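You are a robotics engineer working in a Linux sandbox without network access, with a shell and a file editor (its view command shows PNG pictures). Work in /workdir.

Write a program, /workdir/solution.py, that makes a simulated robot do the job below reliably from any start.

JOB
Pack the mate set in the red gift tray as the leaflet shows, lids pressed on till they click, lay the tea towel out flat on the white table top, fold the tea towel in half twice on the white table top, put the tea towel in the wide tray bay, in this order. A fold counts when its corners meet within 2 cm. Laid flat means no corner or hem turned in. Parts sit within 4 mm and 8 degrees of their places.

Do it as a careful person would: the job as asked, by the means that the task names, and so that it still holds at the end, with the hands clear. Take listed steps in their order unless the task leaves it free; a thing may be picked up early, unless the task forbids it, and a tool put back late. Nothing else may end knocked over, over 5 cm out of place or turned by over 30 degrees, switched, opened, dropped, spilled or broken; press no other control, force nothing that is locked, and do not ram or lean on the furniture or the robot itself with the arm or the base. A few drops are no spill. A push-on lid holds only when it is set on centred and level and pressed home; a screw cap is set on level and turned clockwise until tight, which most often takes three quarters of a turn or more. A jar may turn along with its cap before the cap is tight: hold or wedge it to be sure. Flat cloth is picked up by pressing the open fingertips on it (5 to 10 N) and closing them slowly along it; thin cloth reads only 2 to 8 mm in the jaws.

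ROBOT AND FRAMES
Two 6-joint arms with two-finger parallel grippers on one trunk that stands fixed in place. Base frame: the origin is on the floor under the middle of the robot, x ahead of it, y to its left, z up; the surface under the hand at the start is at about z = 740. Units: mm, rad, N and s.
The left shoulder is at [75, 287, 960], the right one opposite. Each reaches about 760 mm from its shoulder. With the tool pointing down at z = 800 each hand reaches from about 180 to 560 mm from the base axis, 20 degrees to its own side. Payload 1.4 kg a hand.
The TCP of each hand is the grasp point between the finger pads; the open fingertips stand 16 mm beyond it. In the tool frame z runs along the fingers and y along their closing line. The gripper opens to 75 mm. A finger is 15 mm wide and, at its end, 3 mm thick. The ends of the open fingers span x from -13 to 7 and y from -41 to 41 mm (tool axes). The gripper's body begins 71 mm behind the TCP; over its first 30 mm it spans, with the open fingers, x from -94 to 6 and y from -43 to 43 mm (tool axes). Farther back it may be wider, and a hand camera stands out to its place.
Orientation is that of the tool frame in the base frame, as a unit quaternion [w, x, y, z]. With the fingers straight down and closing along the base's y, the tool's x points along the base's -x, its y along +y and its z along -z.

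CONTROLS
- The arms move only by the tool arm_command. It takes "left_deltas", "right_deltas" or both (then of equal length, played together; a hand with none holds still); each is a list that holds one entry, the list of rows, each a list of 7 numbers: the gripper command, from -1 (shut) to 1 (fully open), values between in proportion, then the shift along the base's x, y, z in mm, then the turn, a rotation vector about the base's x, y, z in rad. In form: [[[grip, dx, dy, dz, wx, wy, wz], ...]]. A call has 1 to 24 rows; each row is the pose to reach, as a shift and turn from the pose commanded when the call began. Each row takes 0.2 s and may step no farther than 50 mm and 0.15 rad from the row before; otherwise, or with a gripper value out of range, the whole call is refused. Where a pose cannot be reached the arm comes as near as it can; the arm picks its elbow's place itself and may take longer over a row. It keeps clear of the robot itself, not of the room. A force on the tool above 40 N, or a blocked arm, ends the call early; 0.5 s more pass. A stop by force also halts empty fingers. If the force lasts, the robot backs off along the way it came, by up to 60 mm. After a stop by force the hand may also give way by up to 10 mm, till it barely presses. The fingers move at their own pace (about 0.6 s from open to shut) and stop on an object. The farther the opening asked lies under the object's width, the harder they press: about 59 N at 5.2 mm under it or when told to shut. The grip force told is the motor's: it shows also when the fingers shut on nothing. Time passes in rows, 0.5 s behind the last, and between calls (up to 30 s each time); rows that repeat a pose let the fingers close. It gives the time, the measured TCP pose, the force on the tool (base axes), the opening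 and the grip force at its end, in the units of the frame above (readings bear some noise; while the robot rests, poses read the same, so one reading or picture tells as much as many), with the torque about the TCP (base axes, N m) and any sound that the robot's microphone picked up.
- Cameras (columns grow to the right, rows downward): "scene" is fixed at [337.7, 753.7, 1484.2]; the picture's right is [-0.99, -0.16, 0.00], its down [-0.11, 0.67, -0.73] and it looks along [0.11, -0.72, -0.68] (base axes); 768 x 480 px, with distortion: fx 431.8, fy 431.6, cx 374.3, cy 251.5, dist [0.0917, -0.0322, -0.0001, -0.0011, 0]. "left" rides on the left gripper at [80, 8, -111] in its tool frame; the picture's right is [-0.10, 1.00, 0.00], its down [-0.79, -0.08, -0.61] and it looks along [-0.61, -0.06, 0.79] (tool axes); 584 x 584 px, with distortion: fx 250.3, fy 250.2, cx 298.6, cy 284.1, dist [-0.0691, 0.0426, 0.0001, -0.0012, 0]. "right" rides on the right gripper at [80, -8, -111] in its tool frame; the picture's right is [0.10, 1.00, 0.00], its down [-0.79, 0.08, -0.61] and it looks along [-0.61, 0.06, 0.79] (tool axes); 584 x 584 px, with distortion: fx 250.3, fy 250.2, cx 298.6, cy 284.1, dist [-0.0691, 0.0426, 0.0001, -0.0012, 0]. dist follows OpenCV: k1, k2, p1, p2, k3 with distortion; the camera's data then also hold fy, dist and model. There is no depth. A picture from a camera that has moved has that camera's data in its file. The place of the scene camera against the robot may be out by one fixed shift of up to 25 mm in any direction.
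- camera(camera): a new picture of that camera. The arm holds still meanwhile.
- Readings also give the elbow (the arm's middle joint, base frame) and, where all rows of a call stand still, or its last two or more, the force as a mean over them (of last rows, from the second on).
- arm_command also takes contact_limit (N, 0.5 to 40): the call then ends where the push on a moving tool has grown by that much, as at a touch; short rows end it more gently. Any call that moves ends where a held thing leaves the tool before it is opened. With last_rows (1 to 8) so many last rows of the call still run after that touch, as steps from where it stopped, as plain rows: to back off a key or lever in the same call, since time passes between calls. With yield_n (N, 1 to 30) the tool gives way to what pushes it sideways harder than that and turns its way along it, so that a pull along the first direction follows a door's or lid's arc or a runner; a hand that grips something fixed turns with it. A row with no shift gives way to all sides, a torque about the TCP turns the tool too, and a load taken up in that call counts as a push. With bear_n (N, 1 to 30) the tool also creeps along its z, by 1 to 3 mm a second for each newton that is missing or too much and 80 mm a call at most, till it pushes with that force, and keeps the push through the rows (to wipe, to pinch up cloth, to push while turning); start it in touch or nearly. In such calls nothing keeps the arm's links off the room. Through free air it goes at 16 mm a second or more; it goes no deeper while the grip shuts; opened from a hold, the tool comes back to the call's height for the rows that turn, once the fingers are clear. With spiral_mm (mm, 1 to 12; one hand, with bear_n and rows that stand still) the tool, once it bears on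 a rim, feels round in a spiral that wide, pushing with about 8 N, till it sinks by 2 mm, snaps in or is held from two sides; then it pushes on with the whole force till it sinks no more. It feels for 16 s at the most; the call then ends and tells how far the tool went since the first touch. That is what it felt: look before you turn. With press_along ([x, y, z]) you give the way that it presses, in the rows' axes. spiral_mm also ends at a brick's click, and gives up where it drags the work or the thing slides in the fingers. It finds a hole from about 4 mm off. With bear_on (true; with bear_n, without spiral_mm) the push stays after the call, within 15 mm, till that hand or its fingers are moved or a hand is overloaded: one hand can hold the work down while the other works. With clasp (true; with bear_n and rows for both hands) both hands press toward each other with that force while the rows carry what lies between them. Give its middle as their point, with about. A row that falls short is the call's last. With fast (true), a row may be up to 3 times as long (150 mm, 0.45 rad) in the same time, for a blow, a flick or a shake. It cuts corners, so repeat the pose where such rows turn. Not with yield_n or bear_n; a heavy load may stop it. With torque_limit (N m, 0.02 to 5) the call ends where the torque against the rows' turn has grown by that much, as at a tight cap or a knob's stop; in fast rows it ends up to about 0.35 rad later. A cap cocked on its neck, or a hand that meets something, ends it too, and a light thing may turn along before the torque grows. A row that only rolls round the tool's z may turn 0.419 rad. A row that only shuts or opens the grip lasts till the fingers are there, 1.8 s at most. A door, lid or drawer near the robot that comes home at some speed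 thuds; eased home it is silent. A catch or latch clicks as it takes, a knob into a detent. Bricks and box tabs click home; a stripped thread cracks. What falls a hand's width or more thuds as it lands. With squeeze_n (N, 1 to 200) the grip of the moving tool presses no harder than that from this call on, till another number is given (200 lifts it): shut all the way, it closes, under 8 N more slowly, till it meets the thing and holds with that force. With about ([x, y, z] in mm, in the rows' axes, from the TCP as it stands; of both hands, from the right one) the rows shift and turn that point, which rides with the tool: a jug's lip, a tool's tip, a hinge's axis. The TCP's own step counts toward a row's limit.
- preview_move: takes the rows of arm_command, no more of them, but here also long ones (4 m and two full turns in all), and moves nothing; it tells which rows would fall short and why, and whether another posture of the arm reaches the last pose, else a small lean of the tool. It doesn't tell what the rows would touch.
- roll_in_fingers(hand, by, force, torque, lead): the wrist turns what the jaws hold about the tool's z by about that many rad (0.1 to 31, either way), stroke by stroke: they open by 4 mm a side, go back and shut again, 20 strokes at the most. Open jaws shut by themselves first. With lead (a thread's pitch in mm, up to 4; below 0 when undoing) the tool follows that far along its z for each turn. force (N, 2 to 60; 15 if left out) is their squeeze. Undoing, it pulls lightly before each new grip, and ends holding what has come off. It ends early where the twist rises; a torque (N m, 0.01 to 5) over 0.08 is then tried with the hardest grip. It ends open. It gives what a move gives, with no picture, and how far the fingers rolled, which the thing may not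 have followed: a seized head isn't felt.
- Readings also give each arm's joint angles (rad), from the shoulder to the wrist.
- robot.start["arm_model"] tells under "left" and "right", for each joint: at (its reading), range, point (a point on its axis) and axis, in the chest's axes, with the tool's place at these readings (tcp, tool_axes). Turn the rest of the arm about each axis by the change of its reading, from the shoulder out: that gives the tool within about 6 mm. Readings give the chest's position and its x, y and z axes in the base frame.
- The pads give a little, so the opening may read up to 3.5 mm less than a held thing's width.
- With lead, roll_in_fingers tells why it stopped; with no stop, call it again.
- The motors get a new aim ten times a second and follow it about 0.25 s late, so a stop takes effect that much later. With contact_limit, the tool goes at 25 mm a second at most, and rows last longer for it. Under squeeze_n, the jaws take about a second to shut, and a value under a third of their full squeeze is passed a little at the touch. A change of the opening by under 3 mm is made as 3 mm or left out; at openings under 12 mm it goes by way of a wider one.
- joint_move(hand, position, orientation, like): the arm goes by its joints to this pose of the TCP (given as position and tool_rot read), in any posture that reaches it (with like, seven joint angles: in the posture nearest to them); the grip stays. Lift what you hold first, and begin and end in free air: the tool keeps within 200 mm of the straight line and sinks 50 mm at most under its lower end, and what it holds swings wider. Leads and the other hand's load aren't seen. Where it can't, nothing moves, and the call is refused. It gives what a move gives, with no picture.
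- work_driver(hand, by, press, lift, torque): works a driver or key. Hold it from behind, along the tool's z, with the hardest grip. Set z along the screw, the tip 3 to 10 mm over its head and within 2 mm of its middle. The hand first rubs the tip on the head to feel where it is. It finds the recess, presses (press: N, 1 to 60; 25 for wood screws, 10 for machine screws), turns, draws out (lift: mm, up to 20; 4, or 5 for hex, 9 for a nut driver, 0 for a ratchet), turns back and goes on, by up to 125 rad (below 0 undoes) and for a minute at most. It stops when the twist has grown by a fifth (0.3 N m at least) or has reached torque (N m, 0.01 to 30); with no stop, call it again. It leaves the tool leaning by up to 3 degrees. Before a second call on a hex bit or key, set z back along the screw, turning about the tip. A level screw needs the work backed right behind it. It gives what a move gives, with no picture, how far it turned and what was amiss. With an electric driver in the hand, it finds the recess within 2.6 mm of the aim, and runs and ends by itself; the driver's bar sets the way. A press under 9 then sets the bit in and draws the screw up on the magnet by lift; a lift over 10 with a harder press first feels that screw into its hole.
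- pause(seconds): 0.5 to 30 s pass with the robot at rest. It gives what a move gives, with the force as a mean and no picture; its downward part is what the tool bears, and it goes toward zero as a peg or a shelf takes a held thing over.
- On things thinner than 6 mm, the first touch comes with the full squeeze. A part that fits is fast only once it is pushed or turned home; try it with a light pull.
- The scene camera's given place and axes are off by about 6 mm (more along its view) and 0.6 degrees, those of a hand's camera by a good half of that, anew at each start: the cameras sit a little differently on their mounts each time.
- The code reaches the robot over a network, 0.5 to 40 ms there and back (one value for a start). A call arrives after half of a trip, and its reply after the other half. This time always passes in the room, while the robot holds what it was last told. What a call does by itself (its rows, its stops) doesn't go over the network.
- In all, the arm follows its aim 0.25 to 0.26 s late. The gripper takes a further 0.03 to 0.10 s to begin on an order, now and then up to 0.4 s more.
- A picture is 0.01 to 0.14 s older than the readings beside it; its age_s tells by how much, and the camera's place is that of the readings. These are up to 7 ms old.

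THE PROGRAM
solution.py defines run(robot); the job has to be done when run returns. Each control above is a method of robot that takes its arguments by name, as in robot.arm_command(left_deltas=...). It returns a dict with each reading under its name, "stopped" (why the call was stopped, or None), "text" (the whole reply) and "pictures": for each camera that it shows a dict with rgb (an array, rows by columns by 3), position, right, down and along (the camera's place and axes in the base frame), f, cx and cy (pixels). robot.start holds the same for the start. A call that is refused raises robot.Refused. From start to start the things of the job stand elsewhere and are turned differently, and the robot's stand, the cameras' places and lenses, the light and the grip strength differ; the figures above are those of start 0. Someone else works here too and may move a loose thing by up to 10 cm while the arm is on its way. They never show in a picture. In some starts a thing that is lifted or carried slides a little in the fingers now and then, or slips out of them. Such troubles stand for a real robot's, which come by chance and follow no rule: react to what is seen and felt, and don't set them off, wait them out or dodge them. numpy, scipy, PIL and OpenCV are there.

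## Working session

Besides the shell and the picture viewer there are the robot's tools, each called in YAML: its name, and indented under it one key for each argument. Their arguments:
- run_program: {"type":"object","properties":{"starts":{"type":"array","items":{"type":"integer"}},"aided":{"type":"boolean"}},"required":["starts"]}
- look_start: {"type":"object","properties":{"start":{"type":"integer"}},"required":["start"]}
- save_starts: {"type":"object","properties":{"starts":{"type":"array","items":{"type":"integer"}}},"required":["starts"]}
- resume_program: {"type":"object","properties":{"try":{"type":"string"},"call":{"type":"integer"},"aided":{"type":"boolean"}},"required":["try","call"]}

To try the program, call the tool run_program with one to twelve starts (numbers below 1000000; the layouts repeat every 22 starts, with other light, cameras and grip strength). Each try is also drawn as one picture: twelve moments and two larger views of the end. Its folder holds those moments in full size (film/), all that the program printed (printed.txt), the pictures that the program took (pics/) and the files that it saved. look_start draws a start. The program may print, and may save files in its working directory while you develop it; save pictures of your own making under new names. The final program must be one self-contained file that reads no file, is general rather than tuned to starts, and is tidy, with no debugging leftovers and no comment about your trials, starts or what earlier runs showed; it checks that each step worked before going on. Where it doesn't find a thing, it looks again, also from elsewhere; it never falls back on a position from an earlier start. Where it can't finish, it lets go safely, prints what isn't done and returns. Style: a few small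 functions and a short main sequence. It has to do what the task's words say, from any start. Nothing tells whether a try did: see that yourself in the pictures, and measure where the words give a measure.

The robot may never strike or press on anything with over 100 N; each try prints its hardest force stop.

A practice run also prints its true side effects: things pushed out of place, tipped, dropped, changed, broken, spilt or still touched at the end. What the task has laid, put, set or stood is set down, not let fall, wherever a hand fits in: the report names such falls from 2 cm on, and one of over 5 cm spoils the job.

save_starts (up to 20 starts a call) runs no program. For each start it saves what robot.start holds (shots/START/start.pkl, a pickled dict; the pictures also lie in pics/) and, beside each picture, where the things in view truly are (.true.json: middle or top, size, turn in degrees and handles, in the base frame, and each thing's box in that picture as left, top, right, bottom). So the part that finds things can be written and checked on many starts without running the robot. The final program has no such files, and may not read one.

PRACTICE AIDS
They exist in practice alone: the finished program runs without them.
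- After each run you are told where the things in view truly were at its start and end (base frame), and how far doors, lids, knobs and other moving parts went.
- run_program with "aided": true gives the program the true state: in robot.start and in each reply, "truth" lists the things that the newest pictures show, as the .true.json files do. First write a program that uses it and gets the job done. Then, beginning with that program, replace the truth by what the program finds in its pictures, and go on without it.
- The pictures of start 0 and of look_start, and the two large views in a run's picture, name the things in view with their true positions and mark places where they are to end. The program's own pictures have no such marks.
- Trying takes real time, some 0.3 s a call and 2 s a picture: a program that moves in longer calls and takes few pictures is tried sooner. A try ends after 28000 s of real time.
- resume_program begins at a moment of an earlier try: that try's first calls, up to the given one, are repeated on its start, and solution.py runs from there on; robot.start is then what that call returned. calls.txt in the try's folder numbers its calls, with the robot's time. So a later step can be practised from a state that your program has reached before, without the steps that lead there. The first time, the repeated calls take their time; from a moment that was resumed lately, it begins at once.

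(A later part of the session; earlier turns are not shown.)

```bash
cd /workdir; cat src/fold.py src/prim.py src/exp.py src/debug.py
```

```text
# ---------------------------------------------------------------- folding the towel

OPEN_EDGE = 295.0
PINCHED = np.array([50.0, 12.0, 0.0])


def seen_corner(view, point, stacked=False):
    corner = corner_near(corners_in(view, stacked), point, 60)
    true = true_corner(point, stacked)  #D
    say('seen', corner and corner[0], corner and round(heading(corner[1][:, 0])), 'true', true[0])  #D
    return corner or true


def inspect(bench, arm, corner, tag):
    TAG[0] = 'T ' + tag
    view = look_down(bench, arm, placed(corner, [35, 40, 0]), facing(0), 150)
    say('RESULT', tag, pairs(), TRUTH['tea towel']['top_z'])  #D
    return seen_corner(view, corner[0], True)


def first_fold(bench, four):
    """Lifts the near corners, lays the far half down on its face and draws the near half over it. Returns the lower corners."""
    arms = [bench.right, bench.left]
    TAG[0] = 'T near'  #D
    park(bench.left)
    yaws = take_edge(bench, [(corner[0], toward(angle)) for corner, angle in zip(four, (-135, 135))])
    frames = {arm: facing(0) for arm in arms}
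    if None in yaws.values() or not (sides := stretch(bench, frames, bench.tray_edge + 150)):
        raise Trouble("the towel's corners could not be pinched")
    swing_down(sides, frames, [(222, 352), (307, 324), (330, 240), (392, 205), (425, 172), (445, 150)])
    scene('fold1 top')  #D
    draw(sides, {arm: facing(0, -6) for arm in arms}, [(410, 135), (380, 115)], 15)
    TAG[0] = 'T fold1 aim'  #D
    lower = [seen_corner(View(arm), at([OPEN_EDGE, sides[arm] + 50 * arm.side], CLOTH)) for arm in arms]
    goals = [placed(corner, PINCHED) for corner in lower]
    along, span = unit(goals[1] - goals[0]), sides[arms[1]] - sides[arms[0]]
    back = np.cross(along, UP)
    sweep({arm: [at(sum(goals) / 2 + arm.side * span / 2 * along + x * back, TABLE + z) for x, z in ((35, 75), (8, 35), (0, 12))] for arm in arms},
          {arm: facing(heading(back)) for arm in arms}, 15, 4)
    TAG[0] = 'T fold1 laid'; View(arms[0]); View(arms[1]); say('RESULT laid', round(span), length(goals[1] - goals[0]).round(), pairs())  #D
    outward = sideways(arms)
    spots = smooth_out(outward)
    TAG[0] = 'T fold1 smooth'; View(arms[0]); View(arms[1]); say('RESULT smooth', pairs())  #D
    stroke(spots, outward, 24)
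    release(arms)
    for arm, corner in zip(arms, lower):
        inspect(bench, arm, corner, 'fold1 done')
    return lower


def pinch_edge(arm, edge, inward, layers):
    """Pins the layers with one finger and pushes their edges up against it with the other."""
    yaw = wrap(heading(inward) - 90 - arm.bearing(edge), 180) + arm.bearing(edge)
    frame = turn(np.cross(inward, UP) * np.radians(1.5 * layers)) @ pinch_pose(arm, edge + 22 * inward, yaw, 0)[1]
    before = corners()  #D
    held = pinch({arm: (edge + 21 * inward, frame)}, 66, 10, inward={arm: inward})
    TAG[0] = 'T layers'; View(arm); say('LAYERS', arm.opening, arm.grip, (corners() - before).astype(int).tolist())  #D
    if not held:
        raise Trouble("the towel's end could not be gripped")


def second_fold(bench, lower):
    """Takes the left end of the strip and lays it on the right end. Returns the lower corner."""
    arm, v, inset = bench.left, V['v2'], 54
    park(bench.right)
    target = inspect(bench, arm, lower[0], 'fold2 aim')
    move(arm, at(placed(lower[1], [20, v, 0]), TABLE + 130), facing(0), step=45, within=30)
    pinch_edge(arm, placed(lower[1], [0, v, 0]), lower[1][1][:, 0], 2)
    start, goal, outward = tips(arm), placed(target, [inset, v, 0]), -target[1][:, 0]

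    def arc(angles):
        poses = []
        for angle in np.radians(angles):
            point = at(start + (goal - start) * (1 - np.cos(angle)) / 2, TABLE + 12 + 0.9 * (230 - inset) * np.sin(angle))
            frame = facing(heading(target[1][:, 1]))
            poses.append(tip_at(point, arm.leaned(tip_at(point, frame)[0], frame)))
        return {arm: poses}

    travel(arc((15, 30, 45, 60, 75, 90, 105, 120)), 15, 20)
    TAG[0] = 'T fold2 top'; View(arm); scene('fold2 top')  #D
    travel(arc((135, 150, 165, 180)), 15, 4)
    TAG[0] = 'T fold2 laid'; View(arm); say('RESULT laid', pairs())  #D
    frame = pinch_pose(arm, goal, heading(target[1][:, 1]), 0)[1]
    fingers({arm: 40})
    raise_hands([arm])
    inspect(bench, arm, target, 'fold2 open')
    stroke({arm: (placed(target, [70, 22, 0]), frame)}, {arm: outward}, 13)
    raise_hands([arm])
    inspect(bench, arm, target, 'fold2 done')
    park(arm)
    return lower[0]


def knock_up(bench, corner, edge, inward):
    arm = bench.right
    pinch_edge(arm, placed(corner, edge), inward, 4)
    spots = smooth_out({arm: -inward})
    TAG[0] = 'T knock smooth'; View(arm); say('RESULT smooth', pairs())  #D
    stroke(spots, {arm: -inward}, 24)
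    raise_hands([arm])
    inspect(bench, arm, corner, 'knocked')


def lay_in_bay(bench, corner):
    """Lifts the folded towel by its open end and draws it down into the bay."""
    arm, bay, v, inset = bench.right, placed(bench.tray, BAY), V['vt'], 54
    pinch_edge(arm, placed(corner, [0, v, 0]), corner[1][:, 0], 4)
    start, upright = tips(arm), {arm: facing(90)}
    sweep({arm: [start + [0, 15, 60]]}, {arm: arm.frame}, 20)
    TAG[0] = 'T lifted'; View(arm); say('RESULT lifted', pairs())  #D
    sweep({arm: [start + [20, 60, 160], start + [30, 60, 270]]}, {arm: facing(0)}, 20)
    way = [[bay[0] + 105 - inset - distance, bay[1] - 80 + v, TABLE + 10 + height] for distance, height in taut_way(220 - inset, 20)]
    sweep({arm: [[380, bay[1] + 60, 1020], at(way[0], 1020), way[0], way[0]]}, upright, 20)
    scene('bay hang'); say('RESULT bayhang', pairs())  #D
    sweep({arm: way[1:]}, upright, 15, 5)
    TAG[0] = 'T bay laid'; View(arm); say('RESULT baylaid', pairs())  #D
    outward = sideways([arm])
    spots = smooth_out(outward)
    TAG[0] = 'T bay smooth'; View(arm); say('RESULT smooth', pairs())  #D
    stroke(spots, outward, 24)
    raise_hands([arm])
    TAG[0] = 'T bay done'; look_down(bench, arm, bay, facing(0), 230); say('RESULT bay', pairs(), TRUTH['tea towel']['top_z'], corners().mean(0) + bench.d - bay)  #D


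def slanted(arm, points, ahead, lean):
    """A frame whose fingers lean toward `ahead` and close along it, swung forward as far as reaching these points demands."""
    for less, tilt in product(range(0, 41, 5), sorted(range(-30, 46, 5), key=abs)):
        frame = turn(np.cross(ahead, UP) * np.radians(lean - less)) @ facing(wrap(heading(ahead) - 90, 180), tilt)
        if all(arm.reaches(*pose, 0.04) and off_base(pose) > 0 for pose in (tip_at(point, frame) for point in points)):
            say('slanted', lean - less, tilt)  #D
            return frame
    raise Trouble(f"the {arm.name} hand cannot reach the towel")


def scoop(arm, edge, inward, lean=40, depth=26, gap=44):
    """Slides one finger against an edge and grips all its layers. Tells whether that worked."""
    frame = slanted(arm, [edge + x * inward + z * UP for x, z in ((-5, 15), (45, 15), (-5, 60))], inward, lean)
    lean = np.degrees(np.arcsin(abs(frame[2, 1])))
    across = inward * np.cos(np.radians(lean)) + UP * np.sin(np.radians(lean))

    def rows(way):
        return {arm: [tip_at(at(edge + x * inward, floor + z) + (gap / 2 + 3) * across, frame) for x, z, gap in way]}

    arm.gap, floor = gap, TABLE
    travel(rows([(-22, 80, gap), (-22, 15, gap)]), 35, 4)
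    play(rows([(-22, z, gap) for z in (8, 3, 0, 0, 0)]), pushes=[0, 0, 2, 4, 4])
    floor = (tips(arm) - (gap / 2 + 3) * across)[2]
    play(rows([(x, 0.3, gap) for x in (-22, *np.linspace(-18, depth, 7), depth, depth)]), pushes=1)
    TAG[0] = 'T scooped'; View(arm); say('floor', floor - TABLE)  #D
    gaps = np.r_[np.linspace(gap - 4, 4, 8), 0, 0, 0, 0]
    play(rows([(depth - 2, 1, gap) for gap in gaps]), {arm: np.where(gaps > 12, gaps, 0)})
    fingers({arm: 0})
    say('held', arm.opening); TAG[0] = 'T held'; View(arm)  #D
    return has_cloth(arm)


def flip(arm, goal, outward, leans):
    start, back, first = tips(arm), np.cross(outward, UP), arm.frame
    def arc(angles):
        poses = []
        for angle in np.radians(angles):
            point = at(start + (goal - start) * (1 - np.cos(angle)) / 2, TABLE + 12 + 0.8 * 207 * np.sin(angle))
            frame = turn(back * np.radians((leans[1] - leans[0]) * angle / np.pi)) @ first
            poses.append(tip_at(point, arm.leaned(tip_at(point, frame)[0], frame)))
        return {arm: poses}
    travel(arc(range(15, 166, 15)), 18, 20)
    travel(arc((180,)), 15, 4)
    TAG[0] = 'T laid'; View(arm); say('RESULT laid', pairs())  #D
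    fingers({arm: 30})
    travel({arm: [(arm.point + x * outward + z * UP, arm.frame) for x, z in ((25, 12), (35, 70))]}, 15, 20)


def slide(arm, start, end, yaws, push=3):
    """Presses the open fingertips on the cloth and moves it along the table."""
    arm.gap = 70
    spot = {arm: (start, facing(yaws[0]))}
    travel(hover(spot, [70, 25]), 40, 8)
    play(hover(spot, [16, 10, 6, 6, 6]), pushes=[0, 0, 1, push, push])
    z, count = tips(arm)[2], 3 + int(max(length(end - start) / 15, abs(yaws[1] - yaws[0]) / 6))
    shares = np.r_[np.linspace(0, 1, count), 1, 1]
    play({arm: [tip_at(at(start + (end - start) * s, z), facing(yaws[0] + (yaws[1] - yaws[0]) * s)) for s in shares]}, pushes=push)
    ease(arm)
    raise_hands([arm])


def strip_frame(b):
    c = corners() + b.d; u = unit(at(c[0] - c[1], 0)); v = np.cross(u, UP)
    return at(c[0], CLOTH), at(c[1], CLOTH), u, v
def see(b, arm, p, tag, h=230):
    TAG[0] = 'T ' + tag; look_down(b, arm, p, facing(0), h); say('RESULT', tag, pairs(), TRUTH['tea towel']['top_z'], corners()[1])

class Desk: pass
V = dict(lays=4)
def fresh(robot):
    L, R = Arm(robot, 'left'), Arm(robot, 'right')
    TAG[0] = 'cal'; say('start', start_no())
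    b = Desk(); b.left, b.right = L, R
    b.tray = calibrate(R)
    move(R, [330, -580, 1000], facing(-30, 10))
    calibrate(L, b.tray)
    b.d = b.tray[0] - at(TRUTH['red gift tray']['centre'], TABLE)
    b.tray_edge = b.tray[0][1] + 212
    b.right_edge = max(b.tray[0][1] + 212 + 50, -70)
    return b
def rel(): c = corners(); return (c - c.mean(0)).round().astype(int).tolist()
def corners_truth():
    c = corners(); return (pdist(c[:, :2]) - pdist([[0, 0], [465, 0], [465, 349], [0, 349]])).round(), c[:, 2], TRUTH['tea towel']['lies_open'], TRUTH['tea towel']['top_z']
def pairs():
    c = corners(); return ' '.join(f"{i}{j}:{(c[i] - c[j]).astype(int).tolist()}" for i, j in ((0, 3), (1, 2), (3, 2))).replace(', ', ',') + f' max {pdist(c).max():.0f}'
BENCH = []
def true_corner(point, stacked):
    c = corners() + BENCH[0].d; near = [p for p in c if length((p - point)[:2]) < 70] or [point]
    p = max(near, key=lambda p: p[2]) if stacked else min(near, key=lambda p: p[2]); right = p[1] < BENCH[0].tray_edge + 330
    return at(p, CLOTH), about(2, np.radians(90 if right else -90)) @ about(0, np.pi * right)
def true_four(b, attempt):
    miss, _, lies, _ = corners_truth()
    if lies < 0.93 or np.abs(miss).max() > (30 if attempt > 1 else 20): return None
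    c = corners() + b.d; c = c[np.argsort(c[:, 0])]; c = [*sorted(c[:2], key=lambda p: p[1]), *sorted(c[2:], key=lambda p: p[1])]
    return [(at(p, CLOTH), about(2, np.radians(90 if k % 2 == 0 else -90)) @ about(0, np.pi * (k in (0, 3)))) for k, p in enumerate(c)]


import pickle, time, traceback
np.set_printoptions(precision=1, suppress=True, linewidth=200)
LOG = open("log.txt", "w")
PICS = []
FITS = []
SCORE = [0, 0]
TRUTH = {}
T0 = time.time()
def say(*a):
    print(*a, file=LOG, flush=True)
def note(reply, rows, first, options):
    for arm, poses in rows.items():
        p, R = poses[min(first + 23, len(poses) - 1)]
        say(f"  t{reply['time_s']:.1f} r{time.time()-T0:.0f} {arm.name[0]} n{len(poses)}", p, 'e', arm.point - p, np.degrees(turn_vector(arm.frame @ R.T)), 'F', arm.force, 'op', arm.opening, options or '', reply['stopped'] or '')
    extra = [l for l in reply['text'].split('\n') if not l.startswith(('left_', 'right_', 'chest', 'time_s')) and 'joints allow' not in l]
    extra = [l[:110] for l in extra if 'stops so far' not in l]
    if extra: say('    >>', extra)
TAG = ['']
def keep(reply, name, arm=None, tag=''):
    tag = tag or TAG[0]; del FITS[:]
    p = reply['pictures'][name]
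    for t in reply.get('truth') or []: TRUTH[t['name']] = t
    PICS.append(dict(cam=name, tag=tag, taken=reply.get('taken'), pic={k: (cv2.imencode('.png', np.array(p[k]))[1] if k == 'rgb' else p[k]) for k in p.keys()}, truth=reply.get('truth'),
        arm=arm and {k: v for k, v in arm.__dict__.items() if k != 'robot'}))
    t = TRUTH.get('tea towel')
    say('PIC', len(PICS) - 1, name, tag, *((np.array(t['own_corners']).astype(int).tolist(), t['lies_open'], t['top_z']) if t and (tag.startswith('T') or name == 'scene') else ()))
def shot(robot, name, arm=None, tag='T'):
    keep(robot.camera(camera=name), name, arm, tag)
def corners():
    return np.array(TRUTH['tea towel']['own_corners'])
def run(robot):
    ROBOT.append(robot)
    try:
        main(robot)
    except Exception:
        say(traceback.format_exc()); print(traceback.format_exc()[-150:])
    pickle.dump(PICS, open('log.pkl', 'wb'))
NAMES = {("tin", "green"): "green yerba tin", ("tin", "pink"): "pink sugar tin", ("tin", "orange"): "orange coffee tin", ("cup", "cup"): "wooden mate cup",
         ("lid", "green"): "green tin lid", ("lid", "pink"): "pink tin lid", ("lid", "orange"): "orange tin lid", "straw": "steel drinking straw"}
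def true_miss(key):
    if NAMES[key] not in TRUTH: return ''
    t, tr = TRUTH[NAMES[key]], TRUTH['red gift tray']
    P = at(tr['centre'], 740), about(2, np.radians(wrap(tr['yaw'], 90)))
    goal = STRAW_SEAT[0] if key == 'straw' else at(RINGS[key[1]], SEAT_HEIGHTS[key[0]] + HEIGHTS[key[0]] / 2)
    return f"TRUE {placed(P, goal) - t['centre']} tilt {t['tilt']} tray {tr['centre'][:2]} {tr['yaw']}"
SCENES = np.array([[338, 754, 1484], [236, 1400, 1979], [-519, 797, 2226], [156, -425, 1776], [208, -835, 1928], [-326, 812, 2268], [331, 1068, 1771], [42, -158, 2112], [104, 756, 1421], [116, 385, 1684], [344, 506, 1565], [246, 730, 1453], [-216, 669, 1892], [68, 250, 2211], [-287, 766, 2322], [-362, -1708, 2275], [163, 761, 1502], [169, -710, 1705], [14, 1080, 1592], [42, -868, 2013], [-100, -1410, 1892], [262, -1164, 1674], [230, 790, 1944], [-216, 1721, 2261], [68, 263, 1856], [169, -256, 1815], [301, -577, 1696], [211, -574, 1701], [310, 1028, 1818], [230, -591, 1612], [183, -901, 1413], [209, 607, 1507], [78, 858, 1632], [-60, 1000, 2182], [78, -877, 1955], [-503, 854, 2146], [-17, 392, 1730], [175, 710, 1536], [-796, -2533, 1814], [73, 913, 1107], [-88, -741, 2011], [-191, -1916, 2148], [206, 157, 1855], [47, -1097, 2282], [-57, -688, 2006], [210, 1340, 2052], [246, -659, 1699], [191, -666, 1669], [353, -789, 1476], [-367, 724, 2296], [272, 831, 1495], [-453, -2289, 2268], [206, 153, 1881], [137, -459, 1795], [84, 983, 2102], [209, 525, 1655], [-234, 802, 2319], [-367, 854, 2232], [-368, 715, 2312], [57, 17, 1876], [10, 113, 1872], [201, 18, 1944], [58, -972, 1889], [110, -1232, 1633], [-57, -74, 2174], [-540, -2348, 2329], [331, 800, 1409], [212, 870, 1959], [181, -193, 1905], [202, -807, 1555], [218, -547, 1707], [-649, -985, 1921], [406, 788, 1561], [222, 624, 1503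], [67, -1156, 1634], [295, 513, 1618], [383, 639, 1395], [201, -73, 1840], [209, 781, 1435], [124, 96, 1889]])
ROBOT = []
def start_no():
    return int(length(SCENES - ROBOT[0].start['pictures']['scene']['position']).argmin())
def scene(tag):
    shot(ROBOT[0], 'scene', None, tag)
def hide_board(view):
    for n in ('green tin lid', 'green yerba tin'):
        if n in TRUTH: view.hide(np.vstack([circle(TRUTH[n]['centre'] + np.array([0, 0, z]), 55) for z in ((-10, 15) if 'lid' in n else (-45, 45))]))
```

```bash
cd /workdir; cat src/tray.py src/parts.py
```

```text
# ---------------------------------------------------------------- the tray, and the arms' errors

TRAY_HALF = np.array([150.0, 212.5, 0.0])
TRAY_CORNERS = TRAY_HALF * [[1, 1, 0], [-1, 1, 0], [-1, -1, 0], [1, -1, 0]]
TRAY_FLOOR, TRAY_RIM, RING_TOP, CLIP_TOP = 5.0, 30.5, 26.2, 32.8
RINGS = {"green": (95, -82), "pink": (95, -166), "orange": (5, -82), "cup": (5, -166)}
RING_SIZE = 33.2, 28.2
CLIPS = [(-90, -90.2), (-90, -165.2)]
TRAY_LOOKS = {"right": [(-70, 0, 250, 0, 0), (-30, 20, 230, -85, 0), (-50, 10, 230, -30, 10), (-20, -40, 220, 35, 12),
                        (-10, -20, 260, 5, 15)],
              "left": [(-30, 250, 220, -75, 22), (-50, 200, 210, -50, 20), (30, 210, 190, -100, 22), (0, 160, 220, -75, 20),
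                       (20, 280, 240, -85, 30)]}
BAY = np.array([0.0, 89.0, TRAY_FLOOR])


def tray_red(view):
    return (view.r - view.g > 0.55) & (view.g - view.b < 0.22) & (view.g - view.b > -0.4) & (view.free > 0)


def tray_sides(eye, layer):
    """The tray's silhouette: the foot of the sides that face the eye, the rim of the others."""
    curves = []
    for start, end in zip(TRAY_CORNERS, np.roll(TRAY_CORNERS, -1, 0)):
        middle = (start + end) / 2
        height = 1 if (eye - middle) @ middle > 0 else TRAY_RIM
        curves.append((line(start, end, 42)[1:-1] + height * UP, layer))
    return curves


def tray_outline(view, eye):
    bright, red = view.rgb[..., 1] * 1.5, view.r - view.g
    curves = tray_sides(eye, red)
    for ring in RINGS.values():
        front, top = heading(eye[:2] - ring), at(ring, RING_TOP)
        curves += [(circle(top, RING_SIZE[0]), bright), (circle(top, RING_SIZE[1])[::-1], bright),
                   (circle(at(ring, TRAY_FLOOR), RING_SIZE[0], front - 60, front + 60, 10), -red)]
    for clip in CLIPS:
        for side in (1, -1):
            for start, end in (([15.8, -1.5], [15.8, 1.5]), ([12, 4.2], [9, 4.2]), ([9, -4.2], [12, -4.2])):
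                curves.append((at(clip, CLIP_TOP) + side * line(at(start, 0), at(end, 0), 2), bright))
    return curves


def find_tray(view, near, least=0.65):
    """The tray's pose from a picture that shows most of it within a hand's length of this point, or None."""
    steps = np.arange(-400, 401, 5.0)
    spots = np.stack(np.meshgrid(steps, steps, [0], indexing="ij"), -1)[:, :, 0]
    red = sample((tray_red(view) - 0.4) * view.free, view.project(at(near, TABLE + 25) + spots)).astype(np.float32)
    best = []
    for yaw in np.radians(np.arange(-24, 25, 4)):
        beyond = (np.abs(spots[26:-26, 26:-26] @ about(2, yaw)) - TRAY_HALF)[..., :2].max(-1)
        score = cv2.matchTemplate(red, np.float32(np.where(beyond < 0, 1, -1.0 * (beyond < 35))), cv2.TM_CCORR)
        best.append((score.max(), yaw, steps[54 + np.array(np.unravel_index(score.argmax(), score.shape))]))
    _, yaw, shift = max(best, key=lambda entry: entry[0])
    spread, smooth = [30, 30, 20, 5, 5, 5], cv2.blur(np.float32(tray_red(view)), (5, 5))
    guess = at(near[:2] + shift, TABLE), about(2, yaw)
    guess, _ = fit([view], lambda _, eye: tray_sides(eye, smooth), guess, spread, (24, 12))
    pose, share = fit([view], tray_outline, guess, spread, (10, 6, 3, 2))
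    return pose if share > least else None


def finger_outline(view, _):
    dark, curves = -2 * view.rgb[..., 0], []
    for side in (1, -1):
        inside, outside = finger_edges(side, view.arm.opening)
        for points in (line(*inside[::-1], 12), line(*outside[:2], 10)[1:-1], line(*outside[1:], 8)[1:]):
            curves.append((points[::-side], dark))
    return curves


def calibrate_camera(arm, views):
    """Finds the camera's place from where it sees the fingers, and its white from the table."""
    shifts, whites = [], []
    for view in views:
        free, view.free = view.free, np.ones_like(view.free)
        pose, share = fit([view], finger_outline, view.hand, [4, 4, 4, 0.5, 0.5, 0.5], (10, 4, 2))
        view.free = free
        shifts += [placed(undone(view.hand), pose[0])] * int(1 + 10 * share ** 4)
        pale = view.rgb[(view.rgb.max(2) < 1.22 * view.rgb.min(2)) & (free > 0) & (view.rgb.max(2) < 1.3)]
        whites.append(pale[pale[:, 1] > np.percentile(pale[:, 1], 50)])
    arm.lens_shift = arm.lens_shift - np.median(shifts, 0)
    arm.white = arm.white * np.median(np.vstack(whites), 0)


def calibrate_arm(arm, sightings, tray):
    """Finds the arm's errors, and the tray's pose unless given, from (joint angles, tray as the camera saw it)."""
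    spread = np.r_[np.radians([1, 1, 1, 3, 3, 3]), 10, 10, 10, np.radians([0.4] * 3)]

    def tray_for(x):
        return tray or (at(x[12:14] * 300, TABLE), about(2, x[14] / 10))

    def misses(x):
        return np.array([(placed(joined(arm.eye(q, x[:12] * spread), seen), TRAY_CORNERS)
                          - placed(tray_for(x), TRAY_CORNERS)).ravel() for q, seen in sightings])

    x, scatter = np.zeros(15), np.full((len(sightings), 1), 10.0)
    for _ in range(4):
        x = least_squares(lambda x: np.r_[(misses(x) / scatter).ravel(), x], x).x
        scatter = 2.5 + (misses(x) ** 2).mean(1, keepdims=True) / 2.5
    arm.errors = x[:12] * spread
    return tray_for(x), np.abs(misses(x)).max(1)


def look_from(arm, point, yaw, tilt):
    move(arm, point, arm.leaned(point, facing(yaw, tilt)), step=45, within=30)
    return View(arm)


def calibrate(arm, tray=None):
    """Looks at the tray from several sides and learns the arm's errors from it. Returns the tray's pose."""
    centre = tray[0] if tray else np.array([330.0, -340.0, TABLE])
    views, sightings = [], []
    for *offset, yaw, tilt in TRAY_LOOKS[arm.name] * 2:
        views.append(look_from(arm, centre + offset, yaw, tilt))
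        seen = find_tray(views[-1], centre)
        say('tray', seen and seen[0], FITS[-1][1].sum() if FITS else '')  #D
        if seen:
            sightings.append((views[-1].q, joined(undone(views[-1].eye), seen)))
            centre = calibrate_arm(arm, sightings, tray)[0][0]
        if len(sightings) == 4:
            calibrate_camera(arm, views)
            found, misses = calibrate_arm(arm, sightings, tray)
            say('cal', found[0], np.degrees(arm.errors[:6]), arm.errors[6:9], arm.lens_shift, misses)  #D
            return found
    raise Trouble(f"the {arm.name} camera does not find the tray")


# ---------------------------------------------------------------- the mate set

BOARD_TOP = TABLE + 6
RADIUS = 27.5
HEIGHTS = {"tin": 85.0, "cup": 79.0, "lid": 16.0}
LABEL_EDGES = np.array([2.4, 11.3, 16.7, 74.6])
CUP_PROFILE = np.array([[1.0, 6, 14, 24, 36, 50, 62, 72], [22.3, 24.3, 26.2, 26.5, 26.7, 26.5, 24.1, 24.4]])
CUP_RIM = np.array([73.9, 23.8, 78.9, 20.2])
TINTS = {"green": (-1, 1, 0), "pink": (0, -2, 2), "orange": (0.5, 0.5, -1), "cup": (-1.2, 0.8, -1)}


def paint(view, colour):
    """How much each pixel looks like this colour of the set, from 0 to 1."""
    red, yellow = view.r - view.g, view.g - view.b
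    if colour == "green":
        return ramp(-red, 0.0, 0.45) * ramp(yellow, 0, 0.2)
    if colour == "pink":
        return ramp(-yellow - 0.25 * red, -0.01, 0.13) * ramp(red, 0.1, 0.3)
    if colour == "cup":
        return ramp(-view.g, 0.95, 1.25) * ramp(yellow, 0.05, 0.3) * ramp(red, 0.1, 0.3) * ramp(-view.r, 0.5, 0.8)
    return ramp(red, 0.28, 0.48) * ramp(yellow, 0.05, 0.3) * np.maximum(ramp(view.r, -0.9, -0.5), ramp(yellow, 0.8, 1.1))


def flanks(heights, radii, eye):
    """Where the silhouette of a turned shape touches it: the angle from the eye's side, and both curves."""
    off = np.arccos(np.clip((radii - np.gradient(radii, heights) * (heights - eye[2])) / length(eye[:2]), -1, 1))
    angles = np.arctan2(eye[1], eye[0]) + np.array([off, -off])
    right, left = np.dstack([radii * np.cos(angles), radii * np.sin(angles), [heights] * 2])
    return np.degrees(off), [right, left[::-1]]


def part_outline(kind, colour):
    def outline(view, eye):
        layer, front = view.tint(TINTS[colour]), heading(eye)

        def arc(height, radius, half, middle=front):
            return circle(height * UP, radius, middle - half, middle + half, 16)

        if kind == "tin":
            off, curves = flanks(np.linspace(20, 70, 14), np.full(14, RADIUS), eye)
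            curves += [arc(height, RADIUS, 0.85 * off[0])[::(-1) ** k] for k, height in enumerate(LABEL_EDGES)]
        elif kind == "lid":
            off = np.degrees(np.arccos(min(1, RADIUS / length(eye[:2]))))
            curves = [arc(-1.2, 27.7, off), *(arc(15.6, 27.2, 90 - off / 2, front + side * (90 + off / 2)) for side in (1, -1))]
            layer = view.tint((2, -2, 0)) if colour == "orange" else layer
            return [(points, layer) for points in curves] + [(arc(15.6, 27.2, 0.8 * off), view.g)]
        else:
            heights = np.linspace(1, 70, 24)
            radii = CubicSpline(*CUP_PROFILE)(heights)
            off, curves = flanks(heights, radii, eye)
            curves += [arc(heights[0], radii[0], off[0]), arc(*CUP_RIM[:2], 55)[::-1]]
            return [(points, layer) for points in curves] + [(circle(CUP_RIM[2] * UP, CUP_RIM[3]), -view.g)]
        return [(points, layer) for points in curves]

    return outline


def spot(view, kind, colour, near, reach):
    """The pose of an upright part that stands within reach of a point, or None."""
    steps = np.arange(-reach, reach + 1, 4.0)
    spots = at(near, BOARD_TOP) + np.stack(np.meshgrid(steps, steps, [0]), -1).reshape(-1, 3)
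    front = unit((view.eye[0] - spots) * [1, 1, 0])
    axes = np.stack([front, np.cross(UP, front), 0 * front + UP], 1)
    if kind == "lid":
        inside = np.vstack([circle(16 * UP, 20, 0, 315, 8), circle(6 * UP, 26, -40, 40, 3), [[0, 0, 16]]])
        outside = np.vstack([circle(16 * UP, 38, 90, 270, 7), circle(0 * UP, 38, -60, 60, 5)])
    else:
        inside = np.vstack([circle(height * UP, 24, -55, 55, 3) for height in (9, 25, 58, 68)])
        outside = [[0, y, z] for y in (-38, 38) for z in (20, 40, 60)] + [[42, -15, 0], [42, 15, 0], [-40, 0, 90]]
    layer = (paint(view, colour) - 0.3) * view.free
    score = [sample(layer, view.project(spots[:, None] + np.array(points) @ axes)).mean(1) for points in (inside, outside)]
    score, peaks = score[0] - score[1], []
    while len(peaks) < 3 and score.max() > 0.3:
        apart = length(spots - spots[score.argmax()])
        peaks.append(spots[(score > score.max() - 0.08) & (apart < 25)].mean(0))
        score[apart < 40] = 0
    middle, pose, share = HEIGHTS[kind] / 2 * UP, None, 0
    for lean in [np.zeros(3), *circle(0, 0.18, 0, 300, 6)]:
        for peak in peaks:
            if share < 0.8:
                guess = peak + middle - turn(lean) @ middle, turn(lean)
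                found = settle(view, kind, colour, guess, [10, 10, 1.5, 4, 4, 0])
                if found[1] > share and found[0][1][2, 2] > 0.95 and abs(found[0][0][2] - BOARD_TOP) < 12:
                    pose, share = found
    SCORE[:] = len(peaks), share  #D
    return pose if share > 0.5 else None


def settle(view, kind, colour, guess, spread):
    """The best fit of a part near a guess of its pose, and the share of its outline that was found."""
    scale = 1000 / length(guess[0] - view.eye[0])
    return max((fit([view], part_outline(kind, colour), guess, spread, [*np.round(scale * np.array(first)), 3, 2])
                for first in ([1], [2, 1], [3.5, 2, 1])), key=lambda found: found[1])


def grounds(view):
    """How much each pixel looks like the board, and like the tray rather than its red gleam on steel."""
    red = cv2.morphologyEx(view.r - view.g, cv2.MORPH_OPEN, np.ones((5, 5)))
    return ramp(view.g - view.b, 0.05, 0.45), ramp(red, 0.25, 1.1)


def straw_outline(view, eye):
    """The straw lies along its x, with the bulb at the positive end."""
    across, layer = unit(np.cross(eye, [1, 0, 0])) * np.sign(eye[2]), -np.maximum(*grounds(view))
    angles = np.radians(np.linspace(-125, 125, 22))[:, None]
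    bulb = [66.5, 0, 0] + 11 * np.cos(angles) * [1, 0, 0] + 6.7 * np.sin(angles) * across
    return [(line([-74, 0, 0], [52, 0, 0], 24)[::side] - side * 3.6 * across, layer) for side in (1, -1)] + [(bulb, layer)]


def spot_straw(view, near, reach):
    """The pose of the straw if it lies within reach of a point and at about that height, or None."""
    steps = np.arange(-reach - 100, reach + 101, 2.0)
    spots = np.stack(np.meshgrid(steps, steps, [0], indexing="ij"), -1)[:, :, 0]
    layers = [np.float32(sample((0.4 - layer) * view.free, view.project(near + spots))) for layer in grounds(view)]
    inner, best = spots[reach // 2:-(reach // 2), reach // 2:-(reach // 2)], []
    for yaw in np.radians(np.arange(0, 360, 3)):
        x, y = np.moveaxis((inner @ about(2, yaw))[..., :2], 2, 0)
        beyond = np.minimum(np.hypot(np.maximum(np.abs(x) - 74, 0), y) - 3.5, np.hypot(np.maximum(np.abs(x - 66) - 4, 0), y) - 7)
        inside, *sides = (np.float32(mask / mask.sum()) for mask in (beyond < 0, *((np.abs(beyond - 5) < 3) & (side * y > 0) for side in (1, -1))))
        for layer in layers:
            score = np.minimum(*(cv2.matchTemplate(layer, inside - side, cv2.TM_CCORR) for side in sides))
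            best.append((score.max(), yaw, steps[50 + np.array(np.unravel_index(score.argmax(), score.shape))]))
    best.sort(key=lambda entry: -entry[0])
    fits = [(*fit([view], straw_outline, (near + at(shift, 0), about(2, yaw + flip * np.pi)), [6, 6, 0.3, 0, 0.3, 4]), flip)
            for _, yaw, shift in best[:2] for flip in (0, 1)]
    pose, share, _ = max(fits, key=lambda found: found[1] - 0.1 * found[2])
    SCORE[:] = round(float(best[0][0]), 2), round(float(share), 2)  #D
    return pose if share > (0.3 if reach < 100 else 0.5) and best[0][0] > 0.25 else None
```

```bash
cd /workdir; cat src/pack.py src/x4.py
```

```text
# ---------------------------------------------------------------- packing the set

PARTS = [(kind, colour) for kind in ("tin", "lid") for colour in ("green", "pink", "orange")] + [("cup", "cup")]
PAD = np.array([-3.0, 0.0, 10.0])
GRIP_HEIGHTS = {"tin": 56, "cup": 47, "lid": 11}
SEAT_HEIGHTS = {"tin": TRAY_FLOOR, "cup": TRAY_FLOOR, "lid": TRAY_FLOOR + 78}
STRAW_SEAT = np.array([-90.0, -122.6, 29.0]), about(2, np.pi / 2)
STRAW_GRIP = np.array([-3.0, 0, 8]), np.diag([1.0, -1, -1])
SURVEY_LOOKS = [(130, 90, 230, -10, 32), (130, -100, 230, 10, 32), (90, 0, 290, 0, 25), (150, 190, 230, -20, 35),
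                (150, -200, 230, 20, 35), (-40, -20, 280, 0, 8)]


class Bench:
    """What is known about the tray and the parts of the set."""

    def __init__(self, arm, tray):
        self.arm, self.tray, self.poses, self.packed = arm, tray, {}, []

    def tops(self, *left_out):
        return np.reshape([placed(pose, HEIGHTS[key[0]] * UP) for key, pose in self.poses.items() if key not in left_out], (-1, 3))

    def seat(self, key, tray=None):
        return joined(tray or self.tray, (at(RINGS[key[1]], SEAT_HEIGHTS[key[0]]), np.eye(3)))

    def look_for(self, view, keys):
        """Notes where these parts are now, as far as the picture shows them. Returns those that it shows."""
        seen = {key: spot(view, *key, *((self.poses[key][0], 130) if key in self.poses else (self.tray[0] + [200, 0, 0], 380)))
                for key in keys}
        say('look_for', {k: p and p[0] for k, p in seen.items()})  #D
        seen = {key: pose for key, pose in seen.items() if pose}
        self.poses.update(seen)
        return list(seen)

    def survey(self, keys):
        """Looks from one place after another until these parts are found."""
        for key in keys:
            self.poses.pop(key, None)
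        for *offset, yaw, tilt in SURVEY_LOOKS:
            if missing := [key for key in keys if key not in self.poses]:
                self.look_for(look_from(self.arm, placed(self.tray, offset), yaw, tilt), missing)

    def tray_in(self, view):
        """The tray's pose as this picture shows it; looks from higher up if the tray has been moved."""
        for key, pose in self.poses.items():
            view.hide(placed(pose, np.vstack([circle(z * UP, RADIUS + 2.5) for z in (20 * (key in self.packed), HEIGHTS[key[0]] + 2)])))
        pose, share = max((fit([view], tray_outline, self.tray, [8, 8, 3, 1, 1, 2], reaches) for reaches in ((10, 5, 3, 2), (24, 12, 6, 3, 2))),
                          key=lambda found: found[1])
        say('tray_in', pose[0], np.degrees(turn_vector(pose[1])), round(share, 2))  #D
        if share < 0.4:
            return None
        self.place_tray(pose)
        return pose

    def place_tray(self, pose):
        self.tray = at(pose[0], TABLE), about(2, np.radians(heading(pose[1][:, 0])))
        self.poses.update({key: self.seat(key) for key in self.packed})

    def find_tray_again(self):
        rise(self.arm, 930)
        for *offset, yaw, tilt in TRAY_LOOKS[self.arm.name]:
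            if pose := find_tray(look_from(self.arm, self.tray[0] + offset + 40 * UP, yaw, tilt), self.tray[0], 0.45):
                return self.place_tray(pose)
        raise Trouble("the tray is not to be seen")


def clearance(pose, tops):
    """How far the hand and its camera's view stay from the table, the robot and parts with these tops."""
    centres = placed(pose, HAND_BALLS[:, :3])
    offsets = centres[:, None] - tops
    apart = np.hypot(np.maximum(length(offsets[..., :2]) - RADIUS, 0), np.maximum(offsets[..., 2], 0))
    return min(off_base(pose), (np.c_[apart, centres[:, 2] - TABLE + 8].min(1) - HAND_BALLS[:, 3]).min())


def handiest(arm, poses, tops):
    """Of these poses of the hand, the least awkward one that is in reach and clear of the other parts."""
    def cost(pose):
        joints = np.degrees(arm.joints(*pose))
        lean = np.degrees(np.arccos(-pose[1][2, 2]))
        return lean + 0.15 * abs(joints[5]) + 0.2 * abs(joints[4]) + 4 * max(0, 12 - clearance(pose, tops))

    poses = [(p, f) for p, f in poses if arm.reaches(p, f, 0.07) and arm.reaches(p + 50 * UP, f)]
    if not poses:
        raise Trouble(f"it is out of the {arm.name} hand's reach")
    return min(poses, key=cost)


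def rise(arm, height):
    if arm.point[2] < height - 5:
        move(arm, at(arm.point, height), within=20)


def cross_to(arm, goal, tops, hanging):
    """Takes the hand, and what hangs that far below it, over the parts that stand in its way."""
    way = line(arm.point, goal[0], 20)
    in_way = length(way[:, None, :2] - tops[:, :2]).min(0) < 90
    height = max(max([TABLE + 36, *tops[in_way, 2]]) + 14 + hanging, goal[0][2])
    return travel({arm: [(at(arm.point, max(height, arm.point[2])), arm.frame), (at(goal[0], height), goal[1]), goal]})


def grip_on(point, frame):
    return point - frame @ PAD, frame


def come_over(bench, key):
    """Brings the open hand over a part, following it if it is moved. Returns the frame for the grip, or None."""
    arm, kind = bench.arm, key[0]
    for _ in range(5):
        before = bench.poses[key]
        point = placed(before, GRIP_HEIGHTS[kind] * UP)
        frames = [facing(arm.bearing(point) + yaw, tilt) for yaw in range(-60, 61, 10) for tilt in range(0, 56, 3)]
        hand, frame = handiest(arm, [grip_on(point, frame) for frame in frames], bench.tops(key))
        hover = at(hand, before[0][2] + HEIGHTS[kind] + 45) + 20 * unit(at(frame[:, 0], 0))
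        cross_to(arm, (hover, frame), bench.tops(), 20)
        TAG[0] = 'hover ' + ' '.join(key)  #D
        if key not in bench.look_for(View(arm), [other for other in bench.poses if other == key or other[0] != "lid" and other not in bench.packed]):
            return None
        if length(bench.poses[key][0] - before[0]) < 15:
            return frame
    return None


def take(bench, key):
    """Grips a part. Returns its pose in the hand, or None."""
    arm, kind = bench.arm, key[0]
    arm.gap = 72
    if (frame := come_over(bench, key)) is None:
        return None
    for above in (HEIGHTS[kind] - GRIP_HEIGHTS[kind] + 16, 0):
        before = bench.poses[key]
        move(arm, *grip_on(placed(before, GRIP_HEIGHTS[kind] * UP) + above * UP, frame), step=15, within=4)
        TAG[0] = 'at ' + ' '.join(key)  #D
        if bench.look_for(View(arm), [key]) and length(bench.poses[key][0] - before[0]) > 15:
            return None
    move(arm, *grip_on(placed(bench.poses[key], GRIP_HEIGHTS[kind] * UP), frame), within=4)
    fingers({arm: 0}, rows=4)
    if not holds(arm):
        return None
    held = joined(undone(arm.pose()), bench.poses[key])
    held = held[0] - [0, placed(held, GRIP_HEIGHTS[kind] * UP)[1], 0], held[1]
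    TAG[0] = 'shut ' + ' '.join(key)  #D
    return in_hand(View(arm), key, held, 0.55)


def holds(arm):
    return 44 < arm.opening < 60


def in_hand(view, key, held, least):
    """The pose of a held part in the hand: as the picture shows it if it does, else as it was."""
    pose, share = settle(view, *key, joined(view.hand, held), [3, 3, 2, 2, 2, 0] if key[0] == "tin" else [2, 2, 1, 1, 1, 0])
    seen = joined(undone(view.hand), pose)
    say('in_hand', seen[0], seen[0] - held[0], np.degrees(turn_vector(seen[1] @ held[1].T)), round(share, 2))  #D
    return seen if share > least else held


def way_in(kind, seat, forward_way):
    """Poses and pushes that lead a part into its seat. A tin goes in tipped, its leading edge first."""
    if kind == "lid":
        return [((placed(seat, z * UP), seat[1]), push) for z, push in
                ((14, 0), (11, 0), (8, 0), (6, 1), (4, 3), (2, 6), (1, 10), (1, 15), (1, 20), (0, 24), (0, 28), (0, 28), (0, 28))]
    if kind == "cup":
        return [((placed(seat, z * UP), seat[1]), push) for z, push in zip(np.linspace(28, -1, 12), np.linspace(0, 3, 12))]
    steps = [(-4.5, 27, 10, 0), (-4.5, 18, 10, 0), (2, 15.5, 10, 1), (2, 12, 0, 2), (0, -1, 0, 3), (0, -1, 0, 3)]
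    way = []
    for ahead, height, tip, push in [steps[0], *np.vstack([line(*pair, 5)[1:] for pair in zip(steps, steps[1:])])][:-2]:
        tipped = turn(np.cross(UP, forward_way) * np.radians(tip))
        way.append(((placed(seat, height * UP) + (RADIUS + ahead) * forward_way - tipped @ forward_way * RADIUS, tipped @ seat[1]), push))
    return way


def put_in(bench, key, held):
    """Carries a held part to its seat and puts it in. Tells whether it went home."""
    arm, kind = bench.arm, key[0]
    tops, seat = bench.tops(key, ("tin", key[1])), bench.seat(key)
    spun = [joined((seat[0], about(2, np.radians(spin))), undone(held)) for spin in range(0, 360, 8)]
    spin = seat[1].T @ handiest(arm, spun, tops)[1] @ held[1]

    def rows_for(tray):
        seat = joined(bench.seat(key, tray), (np.zeros(3), spin))
        way = way_in(kind, seat, -unit(at(joined(seat, undone(held))[1][:, 0], 0)))
        return [joined(pose, undone(held)) for pose, _ in way], [push for _, push in way]

    for attempt in range(5):
        point, frame = rows_for(bench.tray)[0][0]
        if length((point - arm.point)[:2]) > 25:
            cross_to(arm, (point + 14 * UP, frame), bench.tops(key), arm.point[2] - joined(arm.pose(), held)[0][2] + 4)
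        else:
            move(arm, at(arm.point, point[2] + 8), step=15)
        for look in range(5):
            if not holds(arm):
                return False
            TAG[0] = 'over ' + ' '.join(key)  #D
            view = View(arm)
            held = in_hand(view, key, held, 0.6 if kind == "tin" else 0.8)
            bench.poses[key] = joined(view.hand, held)
            if not (tray := bench.tray_in(view)):
                bench.find_tray_again()
                break
            rows, pushes = rows_for(tray)
            miss = placed(rows[0], held[0]) - bench.poses[key][0]
            say('miss', miss, true_miss(key))  #D
            if look == 4 or length(miss[:2]) < 2 and abs(miss[2]) < 6:
                reply = play({arm: rows}, pushes=pushes)
                short = joined(arm.pose(), held)[0][2] - bench.seat(key, tray)[0][2]
                say('short', short)  #D
                ease(arm)
                if "snap" in reply["text"] if kind == "lid" else short < 5 and holds(arm):
                    return True
                break
            move(arm, *rows[0], step=10, within=20)
    return False


def let_go(arm, gap):
    fingers({arm: gap})
    move(arm, arm.point + 55 * UP, step=20, within=20)


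def pack_part(bench, key):
    arm = bench.arm
    for _ in range(5):
        if key not in bench.poses:
            bench.survey([key])
        if key in bench.poses and (held := take(bench, key)) and put_in(bench, key, held):
            TAG[0] = 'in ' + ' '.join(key); View(arm); say('true', true_miss(key))  #D
            let_go(arm, 68)
            TAG[0] = 'done ' + ' '.join(key); View(arm); say('DONE', key, true_miss(key))  #D
            bench.packed.append(key)
            bench.poses[key] = bench.seat(key)
            return
        if holds(arm) and arm.gap < 40:
            raise Trouble(f"the {key[1]} {key[0]} does not go home")
        let_go(arm, 72)
        bench.poses.pop(key, None)
    raise Trouble(f"the {key[1]} {key[0]} could not be picked up")


def rolled(bench, straw, held):
    """The handiest pose of the hand that holds the straw so; the straw may roll about its own axis."""
    poses = [joined((straw[0], straw[1] @ about(0, np.radians(roll))), undone(held)) for roll in range(-40, 41, 2)]
    return handiest(bench.arm, poses, bench.tops())


def find_straw(bench):
    for *offset, yaw, tilt in SURVEY_LOOKS[1:] + SURVEY_LOOKS[:1]:
        view = look_from(bench.arm, placed(bench.tray, offset), yaw, tilt)
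        for height in (30, 9):
            if straw := spot_straw(view, placed(bench.tray, [130, -40, height]), 300):
                return straw
    raise Trouble("the straw is not to be seen")


def take_straw(bench, straw):
    """Grips the straw. Returns its pose in the hand, or None."""
    arm = bench.arm
    arm.gap = 36
    for above in (55, 22):
        point, frame = rolled(bench, straw, STRAW_GRIP)
        cross_to(arm, (point + above * UP, frame), bench.tops(), 20)
        TAG[0] = 'hover straw'  #D
        before, straw = straw, spot_straw(View(arm), straw[0], 60)
        say('straw', straw and straw[0], SCORE)  #D
        if not straw or above < 30 and length(straw[0] - before[0]) > 15:
            return None
    move(arm, *rolled(bench, straw, STRAW_GRIP), step=10, within=3)
    fingers({arm: 0}, rows=4)
    held = joined(undone(arm.pose()), straw)
    return (held[0] * [1, 0, 1], STRAW_GRIP[1]) if arm.opening > 3 else None


def lay_straw(bench, held):
    """Lays the held straw in the clips."""
    arm = bench.arm
    point, frame = rolled(bench, joined(bench.tray, STRAW_SEAT), held)
    cross_to(arm, (point + 22 * UP, frame), bench.tops(), 25)
    for look in range(5):
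        if arm.opening < 3:
            return
        TAG[0] = 'over straw'  #D
        view = View(arm)
        straw, share = fit([view], straw_outline, joined(view.hand, held), [4, 0.5, 1.5, 0, 2, 0.5], (10, 4, 2))
        held = joined(undone(view.hand), straw) if share > 0.3 else held
        view.hide(placed(straw, np.vstack([circle([x, 0, 0], 8) for x in (-75, 72)])))
        if not (tray := bench.tray_in(view)):
            bench.find_tray_again()
            return lay_straw(bench, held)
        point, frame = rolled(bench, joined(tray, STRAW_SEAT), held)
        say('miss', point - arm.point, held[0], share, true_miss('straw'))  #D
        if look and length((point - arm.point)[:2]) < 1.5:
            break
        move(arm, point + 11 * UP, frame, step=10, within=20)
    play({arm: [(point + z * UP, frame) for z in (8, 5, 2, 0, -2, -2)]}, pushes=0)
    ease(arm)


def pack_straw(bench):
    arm, straw = bench.arm, None
    for _ in range(5):
        if held := take_straw(bench, straw or find_straw(bench)):
            lay_straw(bench, held)
        let_go(arm, 30)
        TAG[0] = 'done straw'  #D
        view = View(arm)
        straw = spot_straw(view, placed(bench.tray, STRAW_SEAT[0]), 40)
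        seat = joined(bench.tray_in(view) or bench.tray, STRAW_SEAT)
        say('DONE straw', straw and placed(undone(seat), straw[0]), SCORE, true_miss('straw'))  #D
        if straw and length((straw[0] - seat[0])[:2]) < 2.6 and straw[1][:, 0] @ seat[1][:, 0] > 0.997:
            return
    raise Trouble("the straw does not lie in its clips")


def pack_set(bench):
    bench.survey(PARTS)
    for key in PARTS:
        pack_part(bench, key)
    pack_straw(bench)


def main(robot):
    L, R = Arm(robot, 'left'), Arm(robot, 'right')
    TAG[0] = 'cal'
    bench = Bench(R, calibrate(R))
    move(L, [330, 250, 1020], facing(0, 10))
    TAG[0] = 'survey'
    pack_set(bench)
    TAG[0] = 'end'
    look_from(R, bench.tray[0] + [-50, -60, 240], 0, 0)
    TAG[0] = 'leaflet'
    look_from(R, np.array([500, -100, 960.]), 15, 65)
    look_from(R, np.array([540, -60, 930.]), 15, 60)
```

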